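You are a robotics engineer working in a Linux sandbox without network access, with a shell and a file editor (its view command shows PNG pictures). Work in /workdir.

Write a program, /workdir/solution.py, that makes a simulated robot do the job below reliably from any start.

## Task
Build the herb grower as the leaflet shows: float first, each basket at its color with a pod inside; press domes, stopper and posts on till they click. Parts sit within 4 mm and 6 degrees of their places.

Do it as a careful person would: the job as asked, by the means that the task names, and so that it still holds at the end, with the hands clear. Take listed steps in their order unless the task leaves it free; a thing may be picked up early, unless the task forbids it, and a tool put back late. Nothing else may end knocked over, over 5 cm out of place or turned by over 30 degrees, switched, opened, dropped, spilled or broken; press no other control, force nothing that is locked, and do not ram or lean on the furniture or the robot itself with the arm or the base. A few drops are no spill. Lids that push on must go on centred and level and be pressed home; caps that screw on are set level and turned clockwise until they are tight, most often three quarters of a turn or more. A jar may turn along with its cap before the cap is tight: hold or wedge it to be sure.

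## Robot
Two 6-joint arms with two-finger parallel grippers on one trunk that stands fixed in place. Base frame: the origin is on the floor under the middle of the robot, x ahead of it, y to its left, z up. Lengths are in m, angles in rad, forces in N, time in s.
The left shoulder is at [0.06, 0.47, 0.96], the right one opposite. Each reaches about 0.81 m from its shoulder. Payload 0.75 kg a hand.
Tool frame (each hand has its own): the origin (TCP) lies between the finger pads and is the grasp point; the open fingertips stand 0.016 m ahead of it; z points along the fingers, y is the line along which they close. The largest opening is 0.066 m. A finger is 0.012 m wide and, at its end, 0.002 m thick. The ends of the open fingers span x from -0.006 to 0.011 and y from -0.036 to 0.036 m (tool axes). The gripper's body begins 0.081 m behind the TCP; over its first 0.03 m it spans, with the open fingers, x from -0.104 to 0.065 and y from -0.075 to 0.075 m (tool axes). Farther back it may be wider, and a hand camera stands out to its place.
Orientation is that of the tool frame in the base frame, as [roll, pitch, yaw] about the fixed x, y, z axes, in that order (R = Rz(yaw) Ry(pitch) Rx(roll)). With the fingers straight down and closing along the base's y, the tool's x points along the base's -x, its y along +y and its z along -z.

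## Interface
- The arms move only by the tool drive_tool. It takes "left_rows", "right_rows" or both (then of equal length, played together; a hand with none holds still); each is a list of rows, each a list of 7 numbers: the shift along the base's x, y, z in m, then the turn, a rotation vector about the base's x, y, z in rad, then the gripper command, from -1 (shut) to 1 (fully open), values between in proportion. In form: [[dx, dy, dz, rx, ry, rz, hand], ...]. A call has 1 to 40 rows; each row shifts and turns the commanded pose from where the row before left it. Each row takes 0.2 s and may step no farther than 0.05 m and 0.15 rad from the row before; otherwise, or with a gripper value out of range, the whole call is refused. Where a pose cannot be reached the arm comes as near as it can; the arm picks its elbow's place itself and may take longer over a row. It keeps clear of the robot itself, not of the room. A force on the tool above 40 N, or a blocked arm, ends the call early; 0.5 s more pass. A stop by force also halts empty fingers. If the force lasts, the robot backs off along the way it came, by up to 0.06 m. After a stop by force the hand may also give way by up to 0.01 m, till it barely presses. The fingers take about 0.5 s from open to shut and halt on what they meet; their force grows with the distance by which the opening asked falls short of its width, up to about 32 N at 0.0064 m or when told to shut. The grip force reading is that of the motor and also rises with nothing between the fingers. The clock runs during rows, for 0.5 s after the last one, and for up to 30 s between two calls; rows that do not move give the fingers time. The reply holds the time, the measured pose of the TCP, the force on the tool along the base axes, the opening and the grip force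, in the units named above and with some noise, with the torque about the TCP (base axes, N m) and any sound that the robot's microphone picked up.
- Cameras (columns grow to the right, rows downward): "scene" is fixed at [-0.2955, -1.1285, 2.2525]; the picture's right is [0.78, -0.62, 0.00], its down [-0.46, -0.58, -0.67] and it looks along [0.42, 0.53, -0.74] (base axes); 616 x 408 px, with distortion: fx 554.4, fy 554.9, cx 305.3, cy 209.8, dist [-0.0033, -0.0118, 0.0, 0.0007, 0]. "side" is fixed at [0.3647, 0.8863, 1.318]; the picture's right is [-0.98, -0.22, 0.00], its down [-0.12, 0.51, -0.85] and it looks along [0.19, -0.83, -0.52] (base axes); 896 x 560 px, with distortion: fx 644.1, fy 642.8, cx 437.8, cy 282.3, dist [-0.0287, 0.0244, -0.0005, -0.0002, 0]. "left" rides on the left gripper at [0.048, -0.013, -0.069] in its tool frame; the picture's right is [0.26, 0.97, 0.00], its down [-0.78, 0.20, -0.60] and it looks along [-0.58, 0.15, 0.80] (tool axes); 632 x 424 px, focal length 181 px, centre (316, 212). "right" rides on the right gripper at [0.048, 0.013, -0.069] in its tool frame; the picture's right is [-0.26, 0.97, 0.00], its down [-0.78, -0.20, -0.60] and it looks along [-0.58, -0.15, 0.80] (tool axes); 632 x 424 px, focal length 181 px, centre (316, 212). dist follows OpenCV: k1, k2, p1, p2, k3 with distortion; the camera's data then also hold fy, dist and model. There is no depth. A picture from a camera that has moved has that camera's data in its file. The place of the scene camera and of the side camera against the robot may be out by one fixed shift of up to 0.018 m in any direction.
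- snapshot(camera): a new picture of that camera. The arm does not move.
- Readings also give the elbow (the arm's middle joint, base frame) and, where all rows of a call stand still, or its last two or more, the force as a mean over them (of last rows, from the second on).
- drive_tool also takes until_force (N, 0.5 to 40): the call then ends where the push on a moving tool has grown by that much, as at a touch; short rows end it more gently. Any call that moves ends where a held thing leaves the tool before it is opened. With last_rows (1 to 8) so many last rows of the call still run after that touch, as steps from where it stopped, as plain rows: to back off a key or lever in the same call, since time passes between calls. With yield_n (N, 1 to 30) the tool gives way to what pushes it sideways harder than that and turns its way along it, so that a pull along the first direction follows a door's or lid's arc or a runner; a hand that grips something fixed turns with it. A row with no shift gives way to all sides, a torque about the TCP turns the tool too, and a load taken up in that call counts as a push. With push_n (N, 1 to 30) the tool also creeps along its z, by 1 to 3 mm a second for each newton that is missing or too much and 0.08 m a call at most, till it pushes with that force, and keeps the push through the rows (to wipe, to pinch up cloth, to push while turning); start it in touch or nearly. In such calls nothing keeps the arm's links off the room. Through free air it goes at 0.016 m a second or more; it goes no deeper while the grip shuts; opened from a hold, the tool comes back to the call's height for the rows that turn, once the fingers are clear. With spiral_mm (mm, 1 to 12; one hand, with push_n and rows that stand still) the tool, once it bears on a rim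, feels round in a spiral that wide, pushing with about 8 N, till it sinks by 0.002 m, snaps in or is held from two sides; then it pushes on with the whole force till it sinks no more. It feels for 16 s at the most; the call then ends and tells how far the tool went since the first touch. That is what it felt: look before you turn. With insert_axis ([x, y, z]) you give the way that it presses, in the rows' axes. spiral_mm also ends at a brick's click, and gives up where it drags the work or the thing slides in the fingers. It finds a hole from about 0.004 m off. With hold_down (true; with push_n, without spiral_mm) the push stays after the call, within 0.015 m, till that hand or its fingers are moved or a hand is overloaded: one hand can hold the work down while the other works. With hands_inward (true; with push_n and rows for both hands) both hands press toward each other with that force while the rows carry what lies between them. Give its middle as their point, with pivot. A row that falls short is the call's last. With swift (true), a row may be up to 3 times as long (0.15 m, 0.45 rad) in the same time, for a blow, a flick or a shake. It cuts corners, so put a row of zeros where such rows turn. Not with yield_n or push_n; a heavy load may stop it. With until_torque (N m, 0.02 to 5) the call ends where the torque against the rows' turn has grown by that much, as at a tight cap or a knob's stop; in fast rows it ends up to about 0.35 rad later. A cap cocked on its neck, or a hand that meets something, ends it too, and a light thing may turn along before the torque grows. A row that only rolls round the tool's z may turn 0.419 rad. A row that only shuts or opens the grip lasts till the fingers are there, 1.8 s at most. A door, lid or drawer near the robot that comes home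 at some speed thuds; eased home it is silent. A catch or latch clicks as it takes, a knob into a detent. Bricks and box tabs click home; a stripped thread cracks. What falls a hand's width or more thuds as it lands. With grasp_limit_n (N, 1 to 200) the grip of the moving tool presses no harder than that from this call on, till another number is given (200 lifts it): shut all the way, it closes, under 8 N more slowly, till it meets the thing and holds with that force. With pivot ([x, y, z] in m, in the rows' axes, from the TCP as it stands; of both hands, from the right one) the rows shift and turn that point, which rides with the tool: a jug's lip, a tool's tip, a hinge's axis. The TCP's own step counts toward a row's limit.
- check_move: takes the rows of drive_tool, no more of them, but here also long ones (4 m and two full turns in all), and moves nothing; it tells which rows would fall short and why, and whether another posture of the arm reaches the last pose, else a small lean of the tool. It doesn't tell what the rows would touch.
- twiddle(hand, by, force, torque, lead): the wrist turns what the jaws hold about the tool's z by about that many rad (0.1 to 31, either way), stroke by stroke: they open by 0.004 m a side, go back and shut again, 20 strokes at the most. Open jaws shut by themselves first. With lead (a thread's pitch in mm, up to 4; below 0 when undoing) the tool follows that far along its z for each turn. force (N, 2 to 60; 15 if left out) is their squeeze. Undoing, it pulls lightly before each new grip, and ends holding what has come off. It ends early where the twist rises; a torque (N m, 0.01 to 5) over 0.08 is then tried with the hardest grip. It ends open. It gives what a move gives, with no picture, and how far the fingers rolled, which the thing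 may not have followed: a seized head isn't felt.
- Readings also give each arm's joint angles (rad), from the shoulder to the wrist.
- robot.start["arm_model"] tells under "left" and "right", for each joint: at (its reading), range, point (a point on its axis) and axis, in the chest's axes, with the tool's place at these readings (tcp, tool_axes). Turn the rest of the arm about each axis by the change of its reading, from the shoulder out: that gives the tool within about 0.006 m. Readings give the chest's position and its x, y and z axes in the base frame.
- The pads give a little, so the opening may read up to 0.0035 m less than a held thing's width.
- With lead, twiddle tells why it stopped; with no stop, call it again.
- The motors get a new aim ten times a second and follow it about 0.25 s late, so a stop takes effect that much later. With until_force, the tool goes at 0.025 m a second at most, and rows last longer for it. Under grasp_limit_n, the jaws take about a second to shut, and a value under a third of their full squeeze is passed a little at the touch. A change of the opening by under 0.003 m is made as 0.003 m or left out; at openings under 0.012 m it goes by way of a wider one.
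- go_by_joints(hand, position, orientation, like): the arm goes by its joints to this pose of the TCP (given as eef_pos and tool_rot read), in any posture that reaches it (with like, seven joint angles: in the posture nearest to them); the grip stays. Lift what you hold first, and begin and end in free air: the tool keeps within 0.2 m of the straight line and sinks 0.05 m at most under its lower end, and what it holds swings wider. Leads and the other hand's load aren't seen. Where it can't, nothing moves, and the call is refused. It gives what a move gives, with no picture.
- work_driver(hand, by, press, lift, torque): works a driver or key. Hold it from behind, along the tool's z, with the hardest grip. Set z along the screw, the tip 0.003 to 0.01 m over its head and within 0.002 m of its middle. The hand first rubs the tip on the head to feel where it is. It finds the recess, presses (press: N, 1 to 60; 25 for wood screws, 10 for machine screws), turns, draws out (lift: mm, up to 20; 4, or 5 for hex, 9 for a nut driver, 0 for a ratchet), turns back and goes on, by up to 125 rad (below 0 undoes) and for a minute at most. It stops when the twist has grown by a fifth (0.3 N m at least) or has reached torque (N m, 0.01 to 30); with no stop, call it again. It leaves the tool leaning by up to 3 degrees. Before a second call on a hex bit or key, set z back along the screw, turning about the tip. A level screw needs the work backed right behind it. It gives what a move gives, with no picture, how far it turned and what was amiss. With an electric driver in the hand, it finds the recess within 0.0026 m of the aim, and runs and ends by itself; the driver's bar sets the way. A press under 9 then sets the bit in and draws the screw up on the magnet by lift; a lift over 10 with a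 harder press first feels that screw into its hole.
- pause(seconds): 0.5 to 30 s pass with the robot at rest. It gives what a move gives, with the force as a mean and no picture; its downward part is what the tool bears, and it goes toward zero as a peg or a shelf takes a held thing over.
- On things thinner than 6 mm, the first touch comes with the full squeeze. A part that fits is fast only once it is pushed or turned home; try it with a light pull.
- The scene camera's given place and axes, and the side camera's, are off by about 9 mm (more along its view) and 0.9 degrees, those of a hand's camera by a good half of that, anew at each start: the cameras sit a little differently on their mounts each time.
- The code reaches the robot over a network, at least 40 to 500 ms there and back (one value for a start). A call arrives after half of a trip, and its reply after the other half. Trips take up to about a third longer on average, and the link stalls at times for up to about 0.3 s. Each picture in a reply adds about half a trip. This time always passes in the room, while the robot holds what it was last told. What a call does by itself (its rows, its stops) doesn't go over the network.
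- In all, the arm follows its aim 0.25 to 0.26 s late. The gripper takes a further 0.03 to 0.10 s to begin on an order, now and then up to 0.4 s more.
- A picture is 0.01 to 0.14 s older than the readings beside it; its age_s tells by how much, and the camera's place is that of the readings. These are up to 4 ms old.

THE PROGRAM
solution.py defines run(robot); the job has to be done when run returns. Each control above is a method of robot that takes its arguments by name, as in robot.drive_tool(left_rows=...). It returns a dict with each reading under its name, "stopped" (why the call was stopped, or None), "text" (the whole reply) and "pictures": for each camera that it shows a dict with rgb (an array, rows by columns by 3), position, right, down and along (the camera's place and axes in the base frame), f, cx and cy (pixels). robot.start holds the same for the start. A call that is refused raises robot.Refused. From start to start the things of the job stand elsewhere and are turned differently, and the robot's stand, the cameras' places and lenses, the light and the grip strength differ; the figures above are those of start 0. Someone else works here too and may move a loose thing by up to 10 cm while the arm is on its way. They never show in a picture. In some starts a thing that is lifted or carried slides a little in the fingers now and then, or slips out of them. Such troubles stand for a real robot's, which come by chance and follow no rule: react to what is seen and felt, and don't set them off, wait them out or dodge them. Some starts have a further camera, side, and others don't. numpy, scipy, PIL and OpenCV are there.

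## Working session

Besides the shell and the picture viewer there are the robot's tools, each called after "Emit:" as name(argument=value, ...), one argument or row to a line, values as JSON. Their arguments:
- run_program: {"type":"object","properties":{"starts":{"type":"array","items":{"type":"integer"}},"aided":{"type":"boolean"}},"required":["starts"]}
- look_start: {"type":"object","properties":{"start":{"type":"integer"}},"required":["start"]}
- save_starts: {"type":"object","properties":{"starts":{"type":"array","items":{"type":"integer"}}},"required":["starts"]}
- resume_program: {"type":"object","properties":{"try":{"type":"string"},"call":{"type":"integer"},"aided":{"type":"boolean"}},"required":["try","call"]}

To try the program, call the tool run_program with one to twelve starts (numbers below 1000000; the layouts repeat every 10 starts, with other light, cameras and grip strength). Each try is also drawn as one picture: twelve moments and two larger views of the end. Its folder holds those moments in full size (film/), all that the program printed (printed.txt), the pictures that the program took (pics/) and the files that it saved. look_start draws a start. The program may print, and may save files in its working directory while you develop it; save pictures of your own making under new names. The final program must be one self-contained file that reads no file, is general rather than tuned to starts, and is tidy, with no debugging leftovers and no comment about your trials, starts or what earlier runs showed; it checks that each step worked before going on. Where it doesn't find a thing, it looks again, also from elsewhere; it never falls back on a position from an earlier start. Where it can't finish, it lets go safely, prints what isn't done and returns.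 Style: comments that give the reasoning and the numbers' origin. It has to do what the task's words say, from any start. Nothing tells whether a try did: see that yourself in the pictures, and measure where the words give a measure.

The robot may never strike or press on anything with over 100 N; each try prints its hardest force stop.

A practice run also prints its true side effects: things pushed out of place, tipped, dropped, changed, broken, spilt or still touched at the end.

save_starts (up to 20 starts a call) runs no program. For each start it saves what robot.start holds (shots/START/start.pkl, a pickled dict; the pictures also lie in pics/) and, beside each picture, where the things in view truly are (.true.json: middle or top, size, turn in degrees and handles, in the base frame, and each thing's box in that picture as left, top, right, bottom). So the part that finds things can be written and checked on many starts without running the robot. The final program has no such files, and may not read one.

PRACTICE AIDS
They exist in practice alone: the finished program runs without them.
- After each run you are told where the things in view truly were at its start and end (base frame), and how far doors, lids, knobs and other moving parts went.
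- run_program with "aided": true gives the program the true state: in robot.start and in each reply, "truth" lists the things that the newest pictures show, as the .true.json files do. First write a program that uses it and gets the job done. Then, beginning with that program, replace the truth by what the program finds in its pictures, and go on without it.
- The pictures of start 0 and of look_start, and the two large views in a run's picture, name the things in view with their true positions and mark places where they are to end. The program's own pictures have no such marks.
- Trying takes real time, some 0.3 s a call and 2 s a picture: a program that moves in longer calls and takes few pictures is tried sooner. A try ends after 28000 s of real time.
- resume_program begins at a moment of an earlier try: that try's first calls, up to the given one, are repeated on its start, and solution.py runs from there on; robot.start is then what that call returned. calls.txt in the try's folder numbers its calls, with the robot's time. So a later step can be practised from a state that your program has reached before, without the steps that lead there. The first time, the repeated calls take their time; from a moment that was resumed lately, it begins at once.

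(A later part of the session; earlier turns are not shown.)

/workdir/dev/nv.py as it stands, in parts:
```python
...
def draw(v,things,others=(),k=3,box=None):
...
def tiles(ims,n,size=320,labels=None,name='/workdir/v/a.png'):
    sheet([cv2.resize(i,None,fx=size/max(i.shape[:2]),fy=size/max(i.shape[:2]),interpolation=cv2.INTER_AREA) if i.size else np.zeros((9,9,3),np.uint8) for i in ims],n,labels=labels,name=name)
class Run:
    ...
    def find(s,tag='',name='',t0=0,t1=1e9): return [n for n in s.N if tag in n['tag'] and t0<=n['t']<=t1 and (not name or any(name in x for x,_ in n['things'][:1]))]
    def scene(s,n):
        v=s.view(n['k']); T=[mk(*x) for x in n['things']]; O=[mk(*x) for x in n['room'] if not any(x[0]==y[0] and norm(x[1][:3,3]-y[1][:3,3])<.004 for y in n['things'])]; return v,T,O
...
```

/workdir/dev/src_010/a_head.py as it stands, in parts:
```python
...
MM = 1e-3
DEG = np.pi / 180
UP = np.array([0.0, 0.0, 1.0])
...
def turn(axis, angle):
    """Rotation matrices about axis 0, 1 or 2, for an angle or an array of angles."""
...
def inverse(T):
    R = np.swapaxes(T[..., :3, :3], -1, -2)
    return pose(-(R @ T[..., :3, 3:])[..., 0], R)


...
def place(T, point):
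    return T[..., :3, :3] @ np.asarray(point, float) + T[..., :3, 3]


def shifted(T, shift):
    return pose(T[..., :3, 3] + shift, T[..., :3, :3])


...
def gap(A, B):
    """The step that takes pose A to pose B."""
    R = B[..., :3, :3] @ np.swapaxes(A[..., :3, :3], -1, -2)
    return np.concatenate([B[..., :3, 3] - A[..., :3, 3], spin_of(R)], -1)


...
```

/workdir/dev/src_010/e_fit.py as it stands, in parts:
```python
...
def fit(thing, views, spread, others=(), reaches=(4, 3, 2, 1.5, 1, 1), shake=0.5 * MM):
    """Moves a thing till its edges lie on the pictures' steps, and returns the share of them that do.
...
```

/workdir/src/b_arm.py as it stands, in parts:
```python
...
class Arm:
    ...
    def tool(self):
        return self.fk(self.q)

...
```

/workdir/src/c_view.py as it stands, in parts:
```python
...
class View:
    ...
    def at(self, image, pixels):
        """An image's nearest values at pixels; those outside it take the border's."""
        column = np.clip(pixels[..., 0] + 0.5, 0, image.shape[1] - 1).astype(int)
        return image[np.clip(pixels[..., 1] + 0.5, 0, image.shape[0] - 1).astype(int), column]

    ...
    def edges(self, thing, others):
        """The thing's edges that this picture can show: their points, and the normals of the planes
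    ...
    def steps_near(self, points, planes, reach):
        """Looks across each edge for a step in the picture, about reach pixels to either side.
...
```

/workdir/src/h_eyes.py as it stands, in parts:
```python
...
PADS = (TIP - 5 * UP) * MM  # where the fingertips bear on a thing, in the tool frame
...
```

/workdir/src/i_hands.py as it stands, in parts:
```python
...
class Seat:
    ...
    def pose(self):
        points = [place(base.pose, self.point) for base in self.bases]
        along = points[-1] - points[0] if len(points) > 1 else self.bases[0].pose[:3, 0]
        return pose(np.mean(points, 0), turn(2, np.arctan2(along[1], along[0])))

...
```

```bash
cd /workdir && for d in runs/01[01]_start*; do awk -v d=${d: -2} '/=====/{on=($3=="post")} on&&$2=="lower"{l=$4} on&&$2=="press"{s=$0; sub(/^[^[]*\[/,"",s); split(s,a," "); if($3=="4.5") printf "\n%s %s:", d,l; if(index($3,".")) printf " %s", a[3]} on&&/snap/{printf " S"}' $d/out.txt; done; echo;  grep -v '!' runs/011_start52/out.txt | awk '$1>640&&$1<725' | cut -c1-130 | grep -v '\]  *[a-z ]*$'
```

```text
40 8.38: -1.5 -3.3 -6.2 -15. S
40 8.73: -4.3 S -10.1
41 9.21: -1.7 -2.9 -6.2 -13.6 S
41 5.46: -0.8 -0.9 -1.8 S -17.
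46 10.59: -4.5 -5.8 S -10.9
46 8.14: -1.5 S -5.6
48 9.99: -4.3 S -8.9
48 4.99: -0.2 S -4.3
49 -3.54: -2. -3.7 -7.8 S -22.3
49 5.15: -0.2 -1.5 S -9.
50 8.79: -1.5 -2.8 S -6.7
50 11.89: -4.1 S -9.2
51 9.22: -3.8 -5.8 -8.9 -17.1 S
51 11.64: -4.6 -6.8 S -19.
52 9.92: -2.3 -3.2 -7.2 -22.3 S
52 8.57: -2.3 S -7.5
54 3.6: -4.6 -6.2 S -11.4
54 3.97: -1.2 S -3.9
55 4.28: -2.6 -3.2 -8.4 -24. S
55 3.41: -2.1 S -4.3
56 1.66: -1.6 -3. S -8.8
56 4.62: -0.4 -1.6 -8.2 -8.1 -25.2 S
60 5.06: -0.4 -1.7 S -5.9
60 11.32: -0.1 -0.1 -2.2 -12.6
61 3.47: -0.8 S -4.3
61 8.03: -4.1 -5.7 S -10.3
62 2.58: -1.2 -1.8 -2.5 -13.4 S
62 0.82: -0.4 -1.3 S -7.2
63 3.07: -0.3 -0.9 S -7.9
63 9.99: 0. -1.3 -7.2 -18.6 S
641 locate post 0.8 0.3 lean 0.1 [681.  226.8 836.2] [-0.5  1.1  0.9]
641 pick post left 3.16
646 confirm post 0.62 0.3 [-0.   0.4 -0.4] [ 0.5  2.4 -0.2]
650 down [-0.2  0.1  1.   2.6 -3.1  2.2] tilt 27.64
652 shut post 13.5 14.8 33.3 [-0.5 -0.6  0.9 -1.8 -3.6  2.7]
654 in hand post 0 0.65 0.3 first 0.65 0.3 [ 0.4  0.4 -0.1] [ 0.6  0.2 -0.3] w 13.5
654 picked post askew False False -1.3 0.65
654 place post left True 2.51
661 in hand post 27 0.81 0.3 first 0.62 0.3 [ 4.6 -0.1  8.2] [-1.4 -5.2  0.7] w 13.5
661 confirm deck 0.89 1 [ 0.6 -0.8 -0.3] [0.  0.  0.1]
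661 confirm trough 0.86 1 [ 0.8 -0.2  0.1] [ 0.  -0.   0.6]
661 TROUBLE there is no free way for the left arm
671 in hand post 0 0.73 0.3 first 0.73 0.3 [-0.2  0.1 -0.2] [ 0.3 -0.  -0.2] w 13.5
674 lower 3.0 4.5 [-0.1  0.   4.5  2.1 -2.2  1.6] [2.7, -1.1, 3.5]
676 lower -2.5 -0.23 [-0.8 -0.4 -0.2  2.1 -0.5 -2.5] [2.2, -1.8, 4.5]
676 set down [-0.8 -0.4 -0.2  2.1 -0.5 -2.5] [677.4 228.  748.6]
682 confirm post 0.53 0.3 [-1.   0.5 -0.1] [-0.2  0.1  0.2]
682 TROUBLE no arm can take the post to its place
687 locate post 0.81 0.3 lean 0.27 [681.5 226.5 836. ] [-7.5  2.6  0.3]
687 pick post left 3.46
693 confirm post 0.74 0.3 [-1.2  0.2 -0.6] [ 0.   2.2 -0. ]
697 down [ 0.8  0.   1.1 -0.4 -2.4  0.1] tilt 27.87
698 shut post 13.3 14.8 32.6 [-0.2  0.5  1.3  4.3  1.2 -1.6]
700 in hand post 0 0.59 0.3 first 0.59 0.3 [ 0.4  0.6 -0.2] [ 0.5 -0.3 -0.3] w 13.3
700 picked post askew False False -1.5 0.59
700 place post left True 2.92
708 in hand post 0 0.61 0.3 first 0.61 0.3 [-0.4 -0.2  0.1] [-0.6  1.6  0.3] w 13.3
708 confirm deck 0.88 1 [-0.1 -0.3 -0.3] [-0. -0.  0.]
708 confirm trough 0.86 1 [ 0.2 -0.   0. ] [-0.   0.  -0.1]
713 above (0, 0) [-0.3 -0.6 25.4 -1.7 -1.   1.6] tilt 31.51
715 lower 12.0 18.2 [  0.6  -2.6  18.1 -15.7  -9.5  -0.7] [6.9, -9.2, 9.3]
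716 lower 12.0 18.18 [  0.7  -2.4  18.1 -14.   -8.3  -0.8] [1.4, -1.9, 5.2]
716 short 18.18
719 in hand post 0 0.78 0.3 first 0.78 0.3 [ 0.  -0.3  0.2] [-1.2  0.7  0.8] w 13.3
719 confirm deck 0.92 1 [ 0.1 -0.1 -0. ] [-0.   0.   0.1]
719 confirm trough 0.89 1 [ 0.4 -0.1  0. ] [-0.   0.  -0.2]
```

```bash
cd /workdir/dev && cat > s60.py <<'EOF'
from nv import *
it=[]
for s,t in ((63,0),(63,1),(52,1),(61,1),(55,0),(62,1),(56,0),(61,0)):
    r=Run(f'011_start{s}'); ts=[int(l.split()[0]) for l in open(r.d+'/out.txt') if '===== post' in l]
    n=r.find('line up','post',ts[t])[0]; v,T,O=r.scene(n); h=inverse(v.tool)@T[0].pose
    it.append((draw(v,T,O,k=3)[60*3:380*3,200*3:470*3],f"{s} sw{np.degrees(np.arctan2(h[0,2],-h[2,2])):.0f}"))
tiles([a for a,b in it],4,480,[b for a,b in it])
EOF
python3 s60.py
```

```text
(no output)
```

View /workdir/v/a.png

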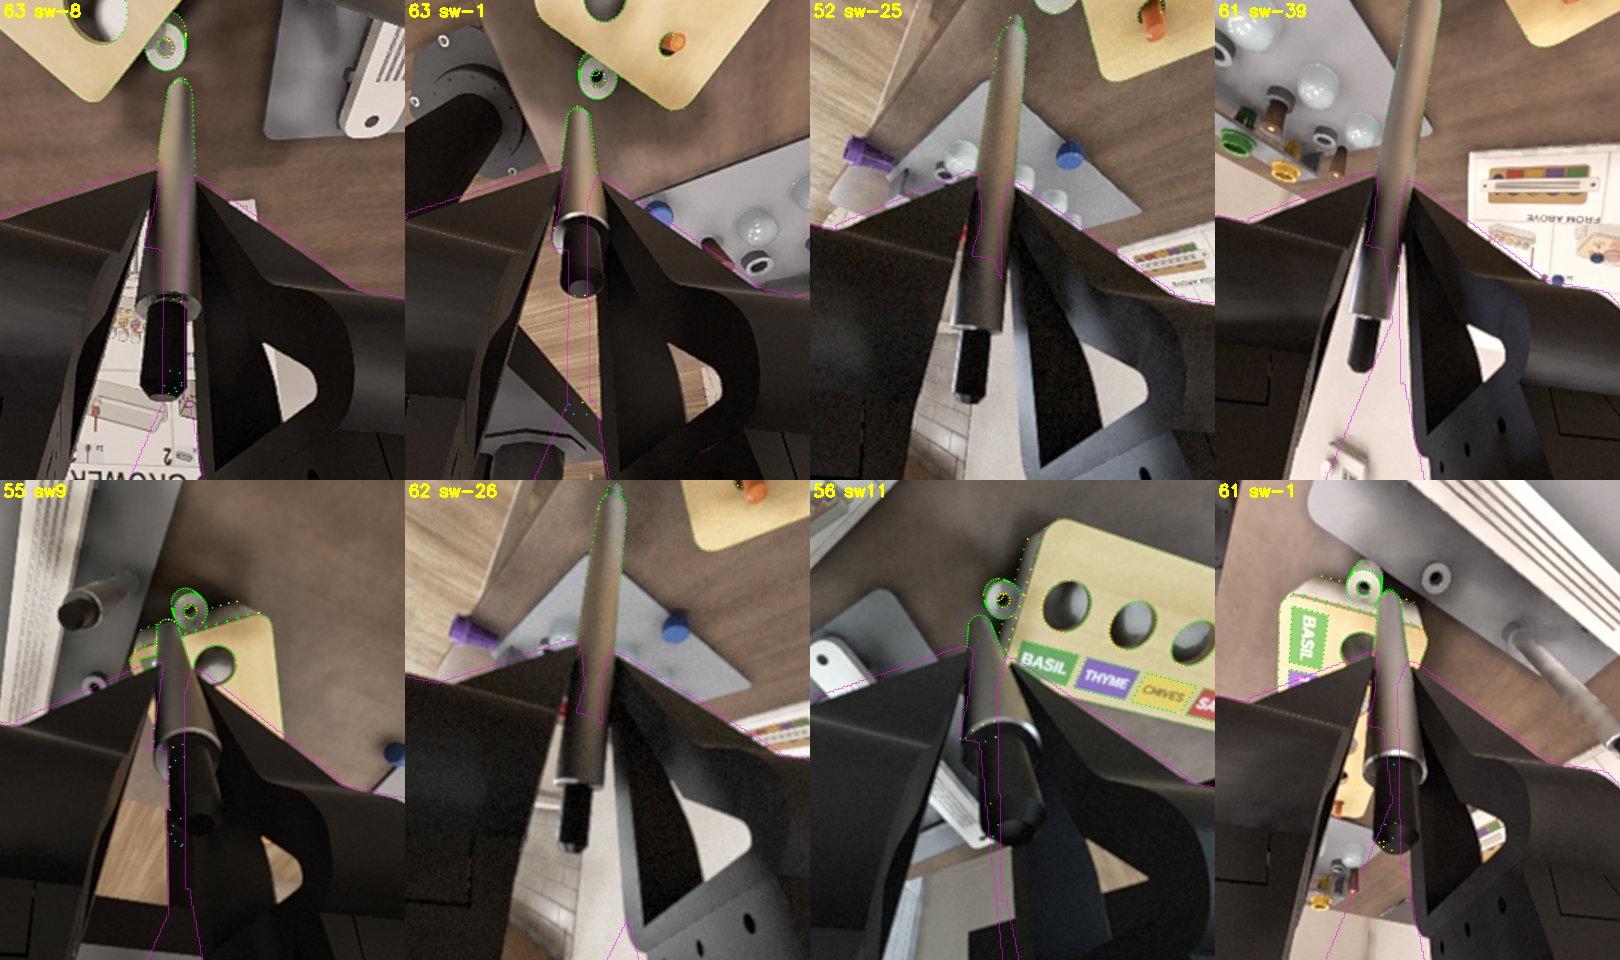

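```bash
cd /workdir && awk '/===== post/{c++} c==2' runs/011_start63/out.txt | grep -v '\]  *[a-z ]*$' | grep -v "confirm \(deck\|trough\)" | cut -c1-135 | head -42
```

```text
946 ===== post
953 locate post 0.56 0.3 lean 2.37 [576.4 367.5 832.7] [2.1 0.4 0.1]
953 pick post left 0.8
964 confirm post 0.65 0.3 [ 1.9 -0.7 -0.3] [ 1.9 -0.3  0.1]
968 down [ 1.  -0.   0.5 -0.3  5.2  0.7] tilt 3.45
970 shut post 13.3 14.8 31.5 [ 0.9 -0.5  0.6 -1.7  3.5  1. ]
972 in hand post 0 0.65 0.3 first 0.65 0.3 [ 0.3  0.7 -1.1] [0.4 0.6 0. ] w 13.3
972 picked post askew False False -1.5 0.65
972 place post left True 0.8
979 in hand post 0 0.73 0.3 first 0.73 0.3 [-1.5  0.1 -2. ] [-0.1  0.2  0. ] w 13.3
984 above (0, 0) [-1.7 -1.7 24.1 -2.3  0.7 -0.4] tilt 0.64
986 lower 12.0 18.76 [ 4.1  2.8 18.7 -5.4 -9.7  1.4] [4.8, -3.7, 14.5]
988 lower 12.0 18.75 [ 3.9  3.1 18.7 -3.9 -8.4  3.3] [1.2, 1.4, 13.6]
988 short 18.75
991 in hand post 29 0.76 0.3 first 0.49 0.3 [ 0.  -0.7 11.2] [  0.4 -12.6  -0.1] w 13.3
996 above (0, 0) [ 0.2 -0.2 27.  -0.6 -0.5 -4.8] tilt 12.18
998 lower 12.0 16.23 [-0.3 -0.1 16.2 -1.1 -2.6 -2. ] [1.9, -2.6, 9.7]
999 lower 12.0 16.13 [-0.3 -0.1 16.1  0.6 -1.4 -2.1] [-1.4, -0.9, 8.9]
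999 short 16.13
1003 in hand post 0 0.72 0.3 first 0.72 0.3 [-0.2  0.1 -0.2] [-0.   1.9  0. ] w 13.3
1008 above (1.5, 0) [-0.3  1.3 23.   2.4  3.5  4.7] tilt 10.43
1010 lower 12.0 21.83 [  1.9  -0.4  21.8  -5.  -11.6  -2.6] [5.0, -7.1, 16.8]
1011 lower 12.0 21.65 [  1.4  -0.9  21.6  -5.6 -14.1  -6.2] [0.7, -2.2, 15.7]
1011 short 21.65
1014 in hand post 0 0.77 0.3 first 0.77 0.3 [ 0.2 -0.2  0.4] [ 0.1  0.8 -0. ] w 13.3
1017 above (-1.5, 0) [ 0.1 -0.2 23.4 -1.4  3.5 -1.7] tilt 11.5
1018 lower 12.0 15.37 [ 0.3  0.2 15.3  2.5 -4.4  2.4] [1.5, -3.0, 9.6]
1020 lower 4.5 11.0 [  0.3  -1.   11.   -3.4 -10.   -1.5] [1.7, -3.1, 12.8]
1021 lower 4.5 9.99 [ 0.3 -0.9 10.  -2.9 -9.1 -6.9] [5.4, -7.8, 14.5]
1022 press 4.5 [-1.1 -0.6  0.  -4.   5.8 -3.4] [1.1, -0.2, 13.4] 13.3
1024 press 9.0 [ -4.1  -2.2  -1.3 -12.1  21.1   6.1] [-3.8, 5.3, 16.1] 13.3
1026 press 13.5 [ -5.1  -3.2  -7.2 -23.5  33.9  14.5] [-0.8, 1.2, 18.4] 13.3
1030 press 18.0 [ -6.   -2.8 -18.6 -15.6  39.6  18.6] [2.6, -2.8, 19.3] 13.3
1032 short -9.04
1045 locate post 0.75 0.3 lean 5.72 [377.   83.8 855.4] [-2.7 -1.1 -1.7]
1045 confirm post 0.79 0.3 [ 0.8  1.  -1.1] [-1.1  0.8  0.1]
1049 confirm post 0.71 0.3 [-0.3  0.4  0.1] [-0.9  1.2  0. ]
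1053 down [ 0.5 -0.2 -0.6 -0.5  0.8 -0.4] tilt 2.13
1054 shut post 13.3 8.4 31.4 [ 0.2 -0.4 -0.5 -1.8  2.3 -0.1]
1057 down [ 0.4  1.6 -1.   4.5  1.  -0.7] tilt 2.13
1059 shut post 13.3 8.4 30.8 [ 0.6  0.8 -1.3  2.5  1.9 -0.3]
1061 down [-0.8 -1.1  0.  -3.2  1.   0.3] tilt 2.13
```

```bash
cd /workdir/dev && cat > ph.py <<'EOF'
from nv import *
import copy
def hyps(v,thing,others,hold,unmask):
    v=copy.copy(v)
    if unmask: v.clear=np.pad(np.ones((420,628),np.uint8),2)
    R,pads=v.tool[:3,:3],place(v.tool,PADS); down=-UP-R[:,1]*(R[:,1]@-UP); out=[]
    for slide in (0,5,10,15,-5):
        for sw in (0,-4,4,-8,8,-12,12,-16,16):
            t=thing.at(shifted(v.tool@pose(PADS,turn(1,sw*DEG))@pose(-PADS)@hold,slide*MM*down))
            S=np.zeros((6,7)); first=not out
            S[:3,:3]=R*[1*MM,.5*MM,1*MM]; S[3:,3:6]=R*np.array([1,2 if first else 3.5,1])*DEG
            S[:3,3:6],S[:3,6]=np.cross(S[3:,3:6].T,t.pose[:3,3]-pads).T,down*(1 if first else 2.5)*MM
            e=fit(t,[v],S,others,shake=.15*MM); h=inverse(v.tool)@t.pose
            out.append((e,(place(h@inverse(hold),PADS)-PADS)[2]*1000,gap(hold,h)[4]/DEG,t))
    return v,out
it=[]
for s,t,k in ((63,0,1),(63,1,0),(63,1,1),(52,1,0),(52,1,1),(61,1,1),(55,0,1),(62,1,1),(56,0,1),(61,0,1),(60,1,1),(60,1,4)):
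    r=Run(f'011_start{s}'); ts=[int(l.split()[0]) for l in open(r.d+'/out.txt') if '===== post' in l]
    N=r.find('held','post',ts[t]); v0,T0,_=r.scene(N[0]); hold=inverse(v0.tool)@T0[0].pose
    v,T,O=r.scene(N[k]); txt=f'{s}.{t}.{k}'
    for um in (0,1):
        w,out=hyps(v,T[0],O,hold,um); b=max(out,key=lambda o:o[0]); far=[o for o in out if abs(o[1]-b[1])>3 or abs(o[2]-b[2])>3]; c=max(far,key=lambda o:o[0])
        txt+=f'  | first {out[0][0]:.2f} ({out[0][1]:.1f},{out[0][2]:.1f}) best {b[0]:.2f} ({b[1]:.1f},{b[2]:.1f}) next {c[0]:.2f}'
    print(txt)
    it.append((draw(w,[b[3]],O,k=3)[60*3:380*3,230*3:440*3],f"{s}.{t}.{k}"))
tiles([a for a,b in it],6,480,[b for a,b in it])
EOF
python3 ph.py
```

```text
63.0.1  | first 0.79 (0.7,-0.8) best 0.79 (0.7,-0.8) next 0.73  | first 0.87 (0.0,-0.7) best 0.87 (0.0,-0.7) next 0.82
63.1.0  | first 0.64 (-1.4,1.2) best 0.76 (17.8,-3.7) next 0.74  | first 0.59 (-1.6,1.3) best 0.88 (15.7,-4.2) next 0.75
63.1.1  | first 0.78 (-2.0,0.2) best 0.80 (5.8,-0.9) next 0.79  | first 0.71 (-2.9,0.2) best 0.87 (15.7,-3.9) next 0.78
52.1.0  | first 0.65 (-0.0,0.0) best 0.76 (8.1,-5.0) next 0.73  | first 0.75 (-0.1,-0.3) best 0.82 (0.1,-2.7) next 0.77
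52.1.1  | first 0.59 (0.1,1.0) best 0.81 (8.2,-5.0) next 0.80  | first 0.69 (-1.7,1.6) best 0.84 (0.3,-2.5) next 0.83
61.1.1  | first 0.80 (0.1,-0.6) best 0.84 (-2.0,0.2) next 0.78  | first 0.81 (-0.1,-0.2) best 0.86 (-1.3,0.6) next 0.77
55.0.1  | first 0.62 (-1.3,-0.9) best 0.71 (10.5,-1.6) next 0.70  | first 0.68 (-1.3,-1.9) best 0.81 (0.6,-1.9) next 0.71
62.1.1  | first 0.58 (0.0,1.5) best 0.81 (8.1,-4.7) next 0.81  | first 0.68 (-1.9,1.4) best 0.76 (6.0,-3.8) next 0.76
56.0.1  | first 0.77 (0.8,-1.6) best 0.77 (0.8,-1.6) next 0.75  | first 0.82 (0.4,-1.6) best 0.88 (0.7,-2.0) next 0.81
61.0.1  | first 0.76 (-0.5,0.6) best 0.79 (-2.2,0.8) next 0.75  | first 0.80 (0.3,-0.2) best 0.89 (-1.7,0.1) next 0.75
60.1.1  | first 0.54 (-0.3,-0.1) best 0.73 (-0.8,1.5) next 0.66  | first 0.88 (0.7,0.4) best 0.88 (0.7,0.4) next 0.87
60.1.4  | first 0.69 (-0.2,-0.7) best 0.80 (4.6,-2.4) next 0.76  | first 0.91 (0.4,-2.4) best 0.91 (0.4,-2.4) next 0.84
```

View /workdir/v/a.png

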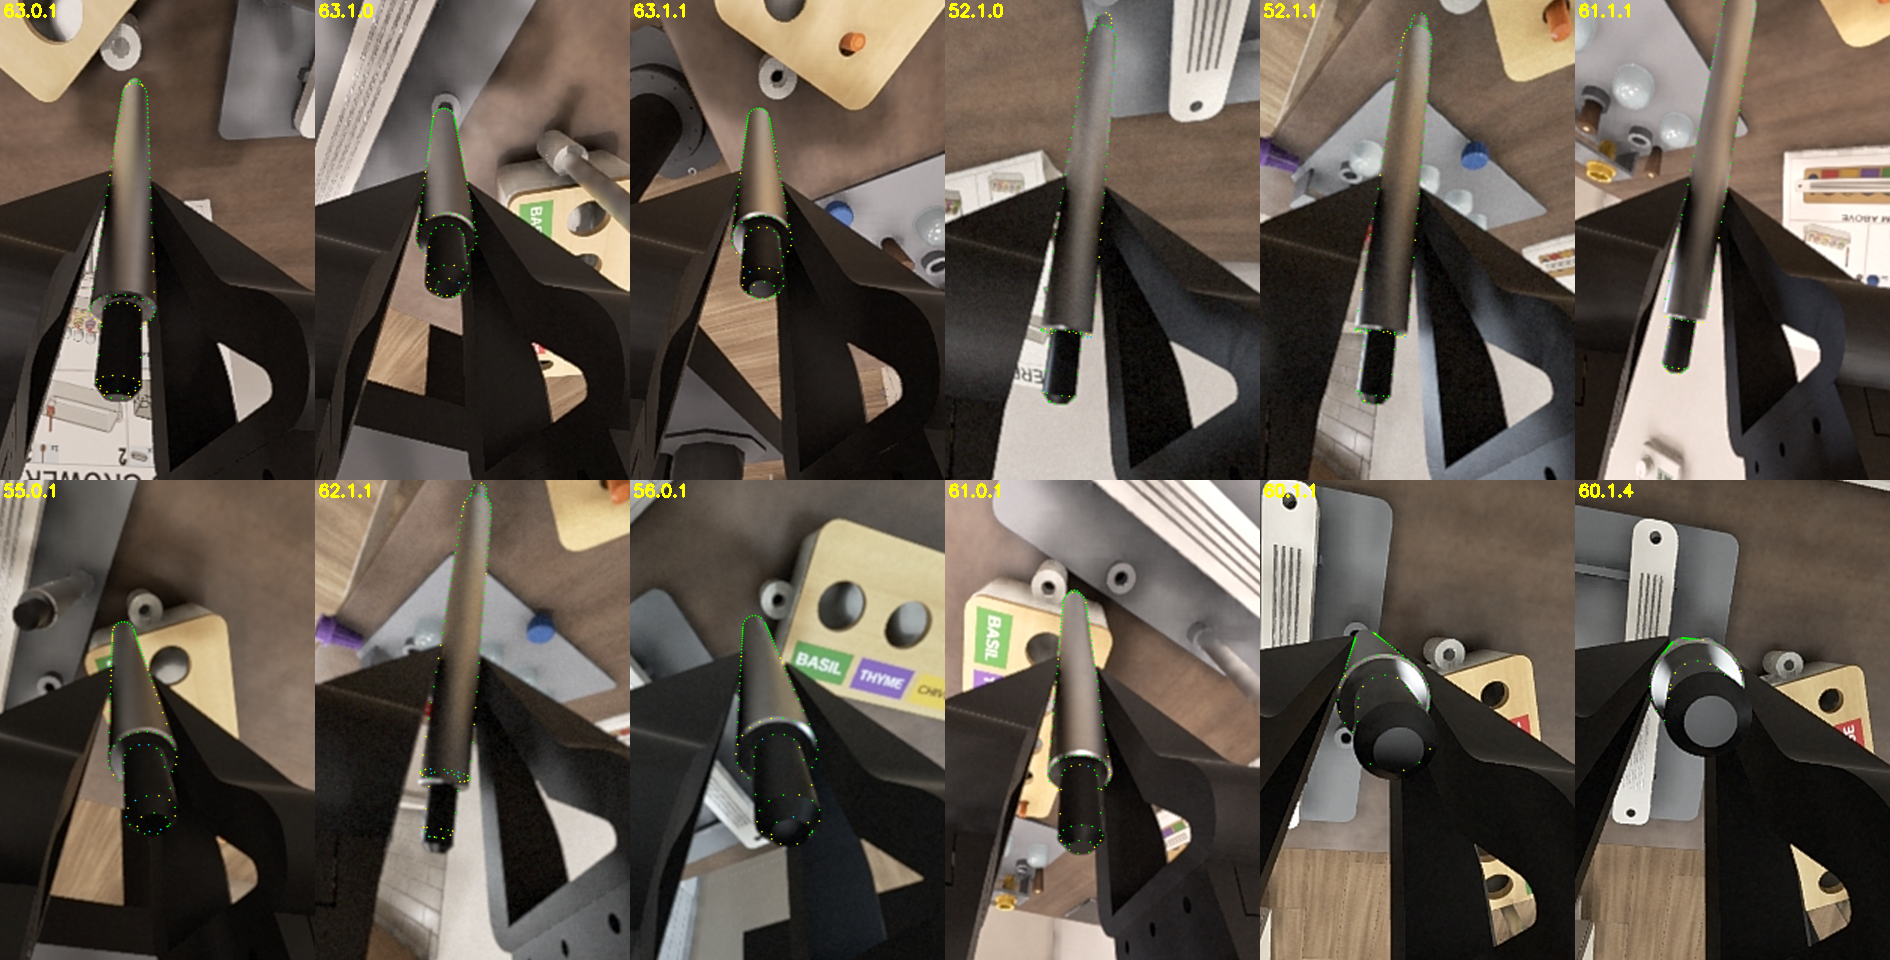

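```bash
cd /workdir/dev && cat > ph.py <<'EOF'
from nv import *
import copy,glob
def cross(v,t,others):
    p,n=v.edges(t,others); a=np.abs(n@t.pose[:3,2])>.15; off,sure,sc=v.steps_near(p[a],n[a],1)
    return (sure*(np.abs(off)<.8+.4*MM*sc)).sum()/(a.sum()+5)
def hyps(v,thing,others,hold):
    v=copy.copy(v); v.clear=np.pad(np.ones((420,628),np.uint8),2)
    R,pads=v.tool[:3,:3],place(v.tool,PADS); down=-UP-R[:,1]*(R[:,1]@-UP); out=[]
    for slide in (0,4,8,12,16,20,-4):
        for sw in (0,-3,3,-6,6,-9,9,-12,12):
            t=thing.at(shifted(v.tool@pose(PADS,turn(1,sw*DEG))@pose(-PADS)@hold,slide*MM*down))
            S=np.zeros((6,7)); first=not out
            S[:3,:3]=R*[1*MM,.5*MM,1*MM]; S[3:,3:6]=R*np.array([1,2 if first else 3.5,1])*DEG
            S[:3,3:6],S[:3,6]=np.cross(S[3:,3:6].T,t.pose[:3,3]-pads).T,down*(1 if first else 2.5)*MM
            e=fit(t,[v],S,others,shake=.15*MM); h=inverse(v.tool)@t.pose
            out.append((cross(v,t,others),(place(h@inverse(hold),PADS)-PADS)[2]*1000,gap(hold,h)[4]/DEG,t,e,(place(h@inverse(hold),PADS)-PADS)[0]*1000))
    return v,out
it=[]
for d in sorted(glob.glob('/workdir/runs/011_start*')):
    ts=[int(l.split()[0]) for l in open(d+'/out.txt') if '===== post' in l]
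    if not ts: continue
    r=Run(d)
    for t in (0,1):
        N=r.find('held','post',ts[t],(ts+[1e9])[t+1] if t==0 else 1e9); v0,T0,_=r.scene(N[0]); hold=inverse(v0.tool)@T0[0].pose
        for k in (0,1):
            v,T,O=r.scene(N[k]); txt=f'{d[-2:]}.{t}.{k}'
            w,out=hyps(v,T[0],O,hold); b=max(out,key=lambda o:o[0]); far=[o for o in out if abs(o[1]-b[1])>3 or abs(o[2]-b[2])>2]; c=max(far,key=lambda o:o[0])
            print(txt,f' first {out[0][0]:.2f} ({out[0][5]:.1f},{out[0][1]:.1f},{out[0][2]:.1f}) best {b[0]:.2f} ({b[5]:.1f},{b[1]:.1f},{b[2]:.1f}) e{b[4]:.2f} next {c[0]:.2f} ({c[1]:.0f},{c[2]:.0f})')
            if k: it.append((draw(w,[b[3]],O,k=3)[60*3:380*3,250*3:420*3],txt))
tiles([a for a,b in it],8,440,[b for a,b in it])
EOF
time python3 ph.py
```

```text
52.0.0  first 0.66 (0.1,-1.6,-0.3) best 0.79 (-1.4,5.4,-0.7) e0.86 next 0.77 (6,3)
52.0.1  first 0.59 (-0.0,-2.4,-1.0) best 0.74 (0.1,2.0,-1.9) e0.82 next 0.72 (7,-1)
52.1.0  first 0.61 (0.2,0.0,-0.5) best 0.77 (0.6,0.4,-2.8) e0.82 next 0.74 (13,-7)
52.1.1  first 0.52 (-1.6,-1.5,1.5) best 0.79 (0.2,0.3,-2.6) e0.84 next 0.72 (1,-5)
54.0.0  first 0.62 (-1.3,-2.0,-0.8) best 0.82 (-0.7,-3.3,-3.5) e0.89 next 0.72 (-4,-1)
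54.0.1  first 0.72 (-1.8,-2.2,-0.4) best 0.83 (-0.6,-3.7,-3.2) e0.88 next 0.73 (-3,-9)
54.1.0  first 0.79 (0.4,-0.7,-1.3) best 0.81 (0.9,-1.7,-1.3) e0.88 next 0.72 (4,1)
54.1.1  first 0.76 (0.5,-1.5,-1.5) best 0.81 (1.0,-1.9,-2.0) e0.89 next 0.75 (1,-1)
55.0.0  first 0.70 (0.7,0.3,-1.1) best 0.74 (-0.2,1.6,-1.0) e0.78 next 0.58 (9,3)
55.0.1  first 0.42 (0.3,-1.3,-1.9) best 0.71 (-0.1,0.4,-1.8) e0.82 next 0.57 (11,3)
55.1.0  first 0.55 (0.5,-0.6,1.1) best 0.80 (0.6,-1.2,-0.5) e0.85 next 0.63 (5,4)
55.1.1  first 0.70 (0.4,-0.9,-0.6) best 0.80 (0.6,-1.3,-0.7) e0.84 next 0.52 (-1,-3)
56.0.0  first 0.51 (0.5,-0.9,-1.4) best 0.74 (0.2,1.9,-0.7) e0.79 next 0.65 (11,3)
56.0.1  first 0.69 (0.6,0.4,-1.6) best 0.78 (0.7,0.7,-1.8) e0.88 next 0.65 (6,2)
56.1.0  first 0.53 (0.2,-1.9,-0.2) best 0.68 (-0.6,4.0,4.1) e0.68 next 0.67 (0,3)
56.1.1  first 0.50 (0.6,-3.3,0.6) best 0.79 (0.1,-0.2,-2.3) e0.86 next 0.64 (3,2)
60.0.0  first 0.77 (0.6,-0.8,-0.4) best 0.80 (0.9,-1.5,-0.4) e0.87 next 0.72 (6,6)
60.0.1  first 0.74 (1.2,-0.9,-0.7) best 0.84 (1.1,-1.4,-0.6) e0.91 next 0.61 (-2,10)
60.1.0  first 0.55 (0.2,0.8,0.7) best 0.57 (-0.3,2.3,1.1) e0.83 next 0.56 (9,6)
60.1.1  first 0.55 (0.2,0.8,0.4) best 0.60 (-0.7,2.5,1.1) e0.83 next 0.55 (17,6)
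61.0.0  first 0.66 (0.3,-0.6,-0.2) best 0.73 (0.7,-1.5,-0.3) e0.85 next 0.63 (7,7)
61.0.1  first 0.68 (0.6,0.3,-0.2) best 0.84 (0.9,-1.7,0.1) e0.89 next 0.66 (6,5)
61.1.0  first 0.82 (-0.6,-0.8,0.0) best 0.82 (-0.6,-0.7,0.0) e0.87 next 0.72 (-0,-2)
61.1.1  first 0.67 (-0.2,-0.1,-0.2) best 0.77 (-0.4,-1.0,0.0) e0.87 next 0.66 (-1,-3)
62.0.0  first 0.72 (1.0,0.3,1.3) best 0.78 (0.4,-0.5,2.0) e0.75 next 0.75 (-4,-1)
62.0.1  first 0.77 (0.0,-1.2,-0.3) best 0.77 (0.4,-2.3,-0.2) e0.84 next 0.63 (3,6)
62.1.0  first 0.49 (-1.8,-1.8,0.8) best 0.81 (2.0,3.2,-3.4) e0.82 next 0.70 (5,6)
62.1.1  first 0.49 (-2.2,-2.0,1.8) best 0.75 (2.3,3.9,5.7) e0.67 next 0.71 (3,-3)
63.0.0  first 0.65 (0.8,-0.1,-1.1) best 0.69 (0.2,4.0,8.5) e0.71 next 0.68 (-1,1)
63.0.1  first 0.79 (0.5,0.0,-0.7) best 0.80 (0.8,-0.7,-0.9) e0.83 next 0.70 (-1,-5)
63.1.0  first 0.48 (-0.8,-1.8,1.3) best 0.84 (1.5,15.9,-3.9) e0.90 next 0.65 (23,-3)
63.1.1  first 0.64 (-1.5,-2.8,0.3) best 0.85 (1.7,15.7,-4.2) e0.90 next 0.82 (13,-7)
real	0m34.848s
user	0m34.162s
sys	0m0.913s
```

```bash
cd /workdir/dev && sed -i 's/return (sure\*(np.abs(off)<.8+.4\*MM\*sc)).sum()/return (sure**4*(np.abs(off)<.8+.2*MM*sc)).sum()/; s/out.append((cross(v,t,others),/out.append((cross(v,t,others)+e,/' ph.py && python3 ph.py
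```

```text
52.0.0  first 1.16 (0.1,-1.6,-0.3) best 1.49 (-1.0,4.8,-0.8) e0.88 next 1.26 (8,-1)
52.0.1  first 1.05 (-0.0,-2.4,-1.0) best 1.34 (0.1,2.0,-1.9) e0.82 next 1.23 (7,-1)
52.1.0  first 1.12 (0.2,0.0,-0.5) best 1.42 (0.5,0.3,-2.6) e0.83 next 1.23 (0,-0)
52.1.1  first 0.97 (-1.6,-1.5,1.5) best 1.44 (0.2,0.3,-2.6) e0.84 next 1.42 (1,-5)
54.0.0  first 1.08 (-1.3,-2.0,-0.8) best 1.51 (-0.8,-3.1,-3.4) e0.91 next 1.32 (-4,-1)
54.0.1  first 1.34 (-1.8,-2.2,-0.4) best 1.51 (-0.6,-3.7,-3.2) e0.88 next 1.34 (-2,-0)
54.1.0  first 1.50 (0.4,-0.7,-1.3) best 1.50 (0.9,-1.7,-1.3) e0.88 next 1.29 (1,-2)
54.1.1  first 1.41 (0.5,-1.5,-1.5) best 1.51 (1.0,-1.9,-2.0) e0.89 next 1.37 (1,-1)
55.0.0  first 1.23 (0.7,0.3,-1.1) best 1.31 (-0.1,1.5,-0.9) e0.77 next 1.01 (3,-3)
55.0.1  first 0.82 (0.3,-1.3,-1.9) best 1.34 (-0.1,0.4,-1.8) e0.82 next 0.93 (10,5)
55.1.0  first 0.92 (0.5,-0.6,1.1) best 1.46 (0.6,-1.2,-0.5) e0.85 next 1.05 (2,1)
55.1.1  first 1.25 (0.4,-0.9,-0.6) best 1.35 (0.6,-1.3,-0.7) e0.84 next 1.04 (-1,-3)
56.0.0  first 0.85 (0.5,-0.9,-1.4) best 1.36 (0.9,0.9,-1.3) e0.81 next 1.10 (4,1)
56.0.1  first 1.24 (0.6,0.4,-1.6) best 1.38 (0.7,0.7,-1.8) e0.88 next 1.12 (4,-1)
56.1.0  first 1.03 (0.2,-1.9,-0.2) best 1.14 (-0.3,1.9,0.1) e0.76 next 1.13 (20,-2)
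56.1.1  first 0.86 (0.6,-3.3,0.6) best 1.46 (0.1,-0.2,-2.3) e0.86 next 1.20 (-3,-2)
60.0.0  first 1.51 (0.6,-0.8,-0.4) best 1.52 (0.9,-1.5,-0.4) e0.87 next 1.30 (-0,2)
60.0.1  first 1.50 (1.2,-0.9,-0.7) best 1.54 (0.9,-1.1,-0.4) e0.91 next 1.17 (19,-3)
60.1.0  first 1.22 (0.2,0.8,0.7) best 1.22 (0.2,0.8,0.7) e0.87 next 1.17 (-3,-5)
60.1.1  first 1.24 (0.2,0.8,0.4) best 1.24 (-0.7,2.5,1.1) e0.83 next 1.19 (-2,1)
61.0.0  first 1.19 (0.3,-0.6,-0.2) best 1.43 (0.7,-1.5,-0.3) e0.85 next 1.14 (2,2)
61.0.1  first 1.24 (0.6,0.3,-0.2) best 1.56 (0.9,-1.7,0.1) e0.89 next 1.17 (16,-2)
61.1.0  first 1.60 (-0.6,-0.8,0.0) best 1.60 (-0.6,-0.8,0.0) e0.87 next 1.38 (-0,-2)
61.1.1  first 1.25 (-0.2,-0.1,-0.2) best 1.49 (-0.4,-1.0,0.0) e0.87 next 1.26 (-1,-3)
62.0.0  first 1.13 (1.0,0.3,1.3) best 1.33 (1.5,-4.0,-1.1) e0.79 next 1.25 (-0,2)
62.0.1  first 1.32 (0.0,-1.2,-0.3) best 1.44 (0.4,-2.3,-0.2) e0.84 next 1.08 (13,-1)
62.1.0  first 0.89 (-1.8,-1.8,0.8) best 1.44 (2.0,3.2,-3.4) e0.82 next 1.16 (16,-7)
62.1.1  first 0.91 (-2.2,-2.0,1.8) best 1.21 (1.5,2.9,-3.0) e0.82 next 1.20 (17,-7)
63.0.0  first 1.23 (0.8,-0.1,-1.1) best 1.23 (0.8,-1.0,0.9) e0.80 next 1.20 (4,8)
63.0.1  first 1.45 (0.5,0.0,-0.7) best 1.45 (0.5,0.0,-0.7) e0.87 next 1.40 (-1,-5)
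63.1.0  first 0.85 (-0.8,-1.8,1.3) best 1.62 (1.5,15.9,-3.9) e0.90 next 1.22 (23,-3)
63.1.1  first 1.12 (-1.5,-2.8,0.3) best 1.60 (1.7,15.7,-4.2) e0.90 next 1.44 (13,-7)
```

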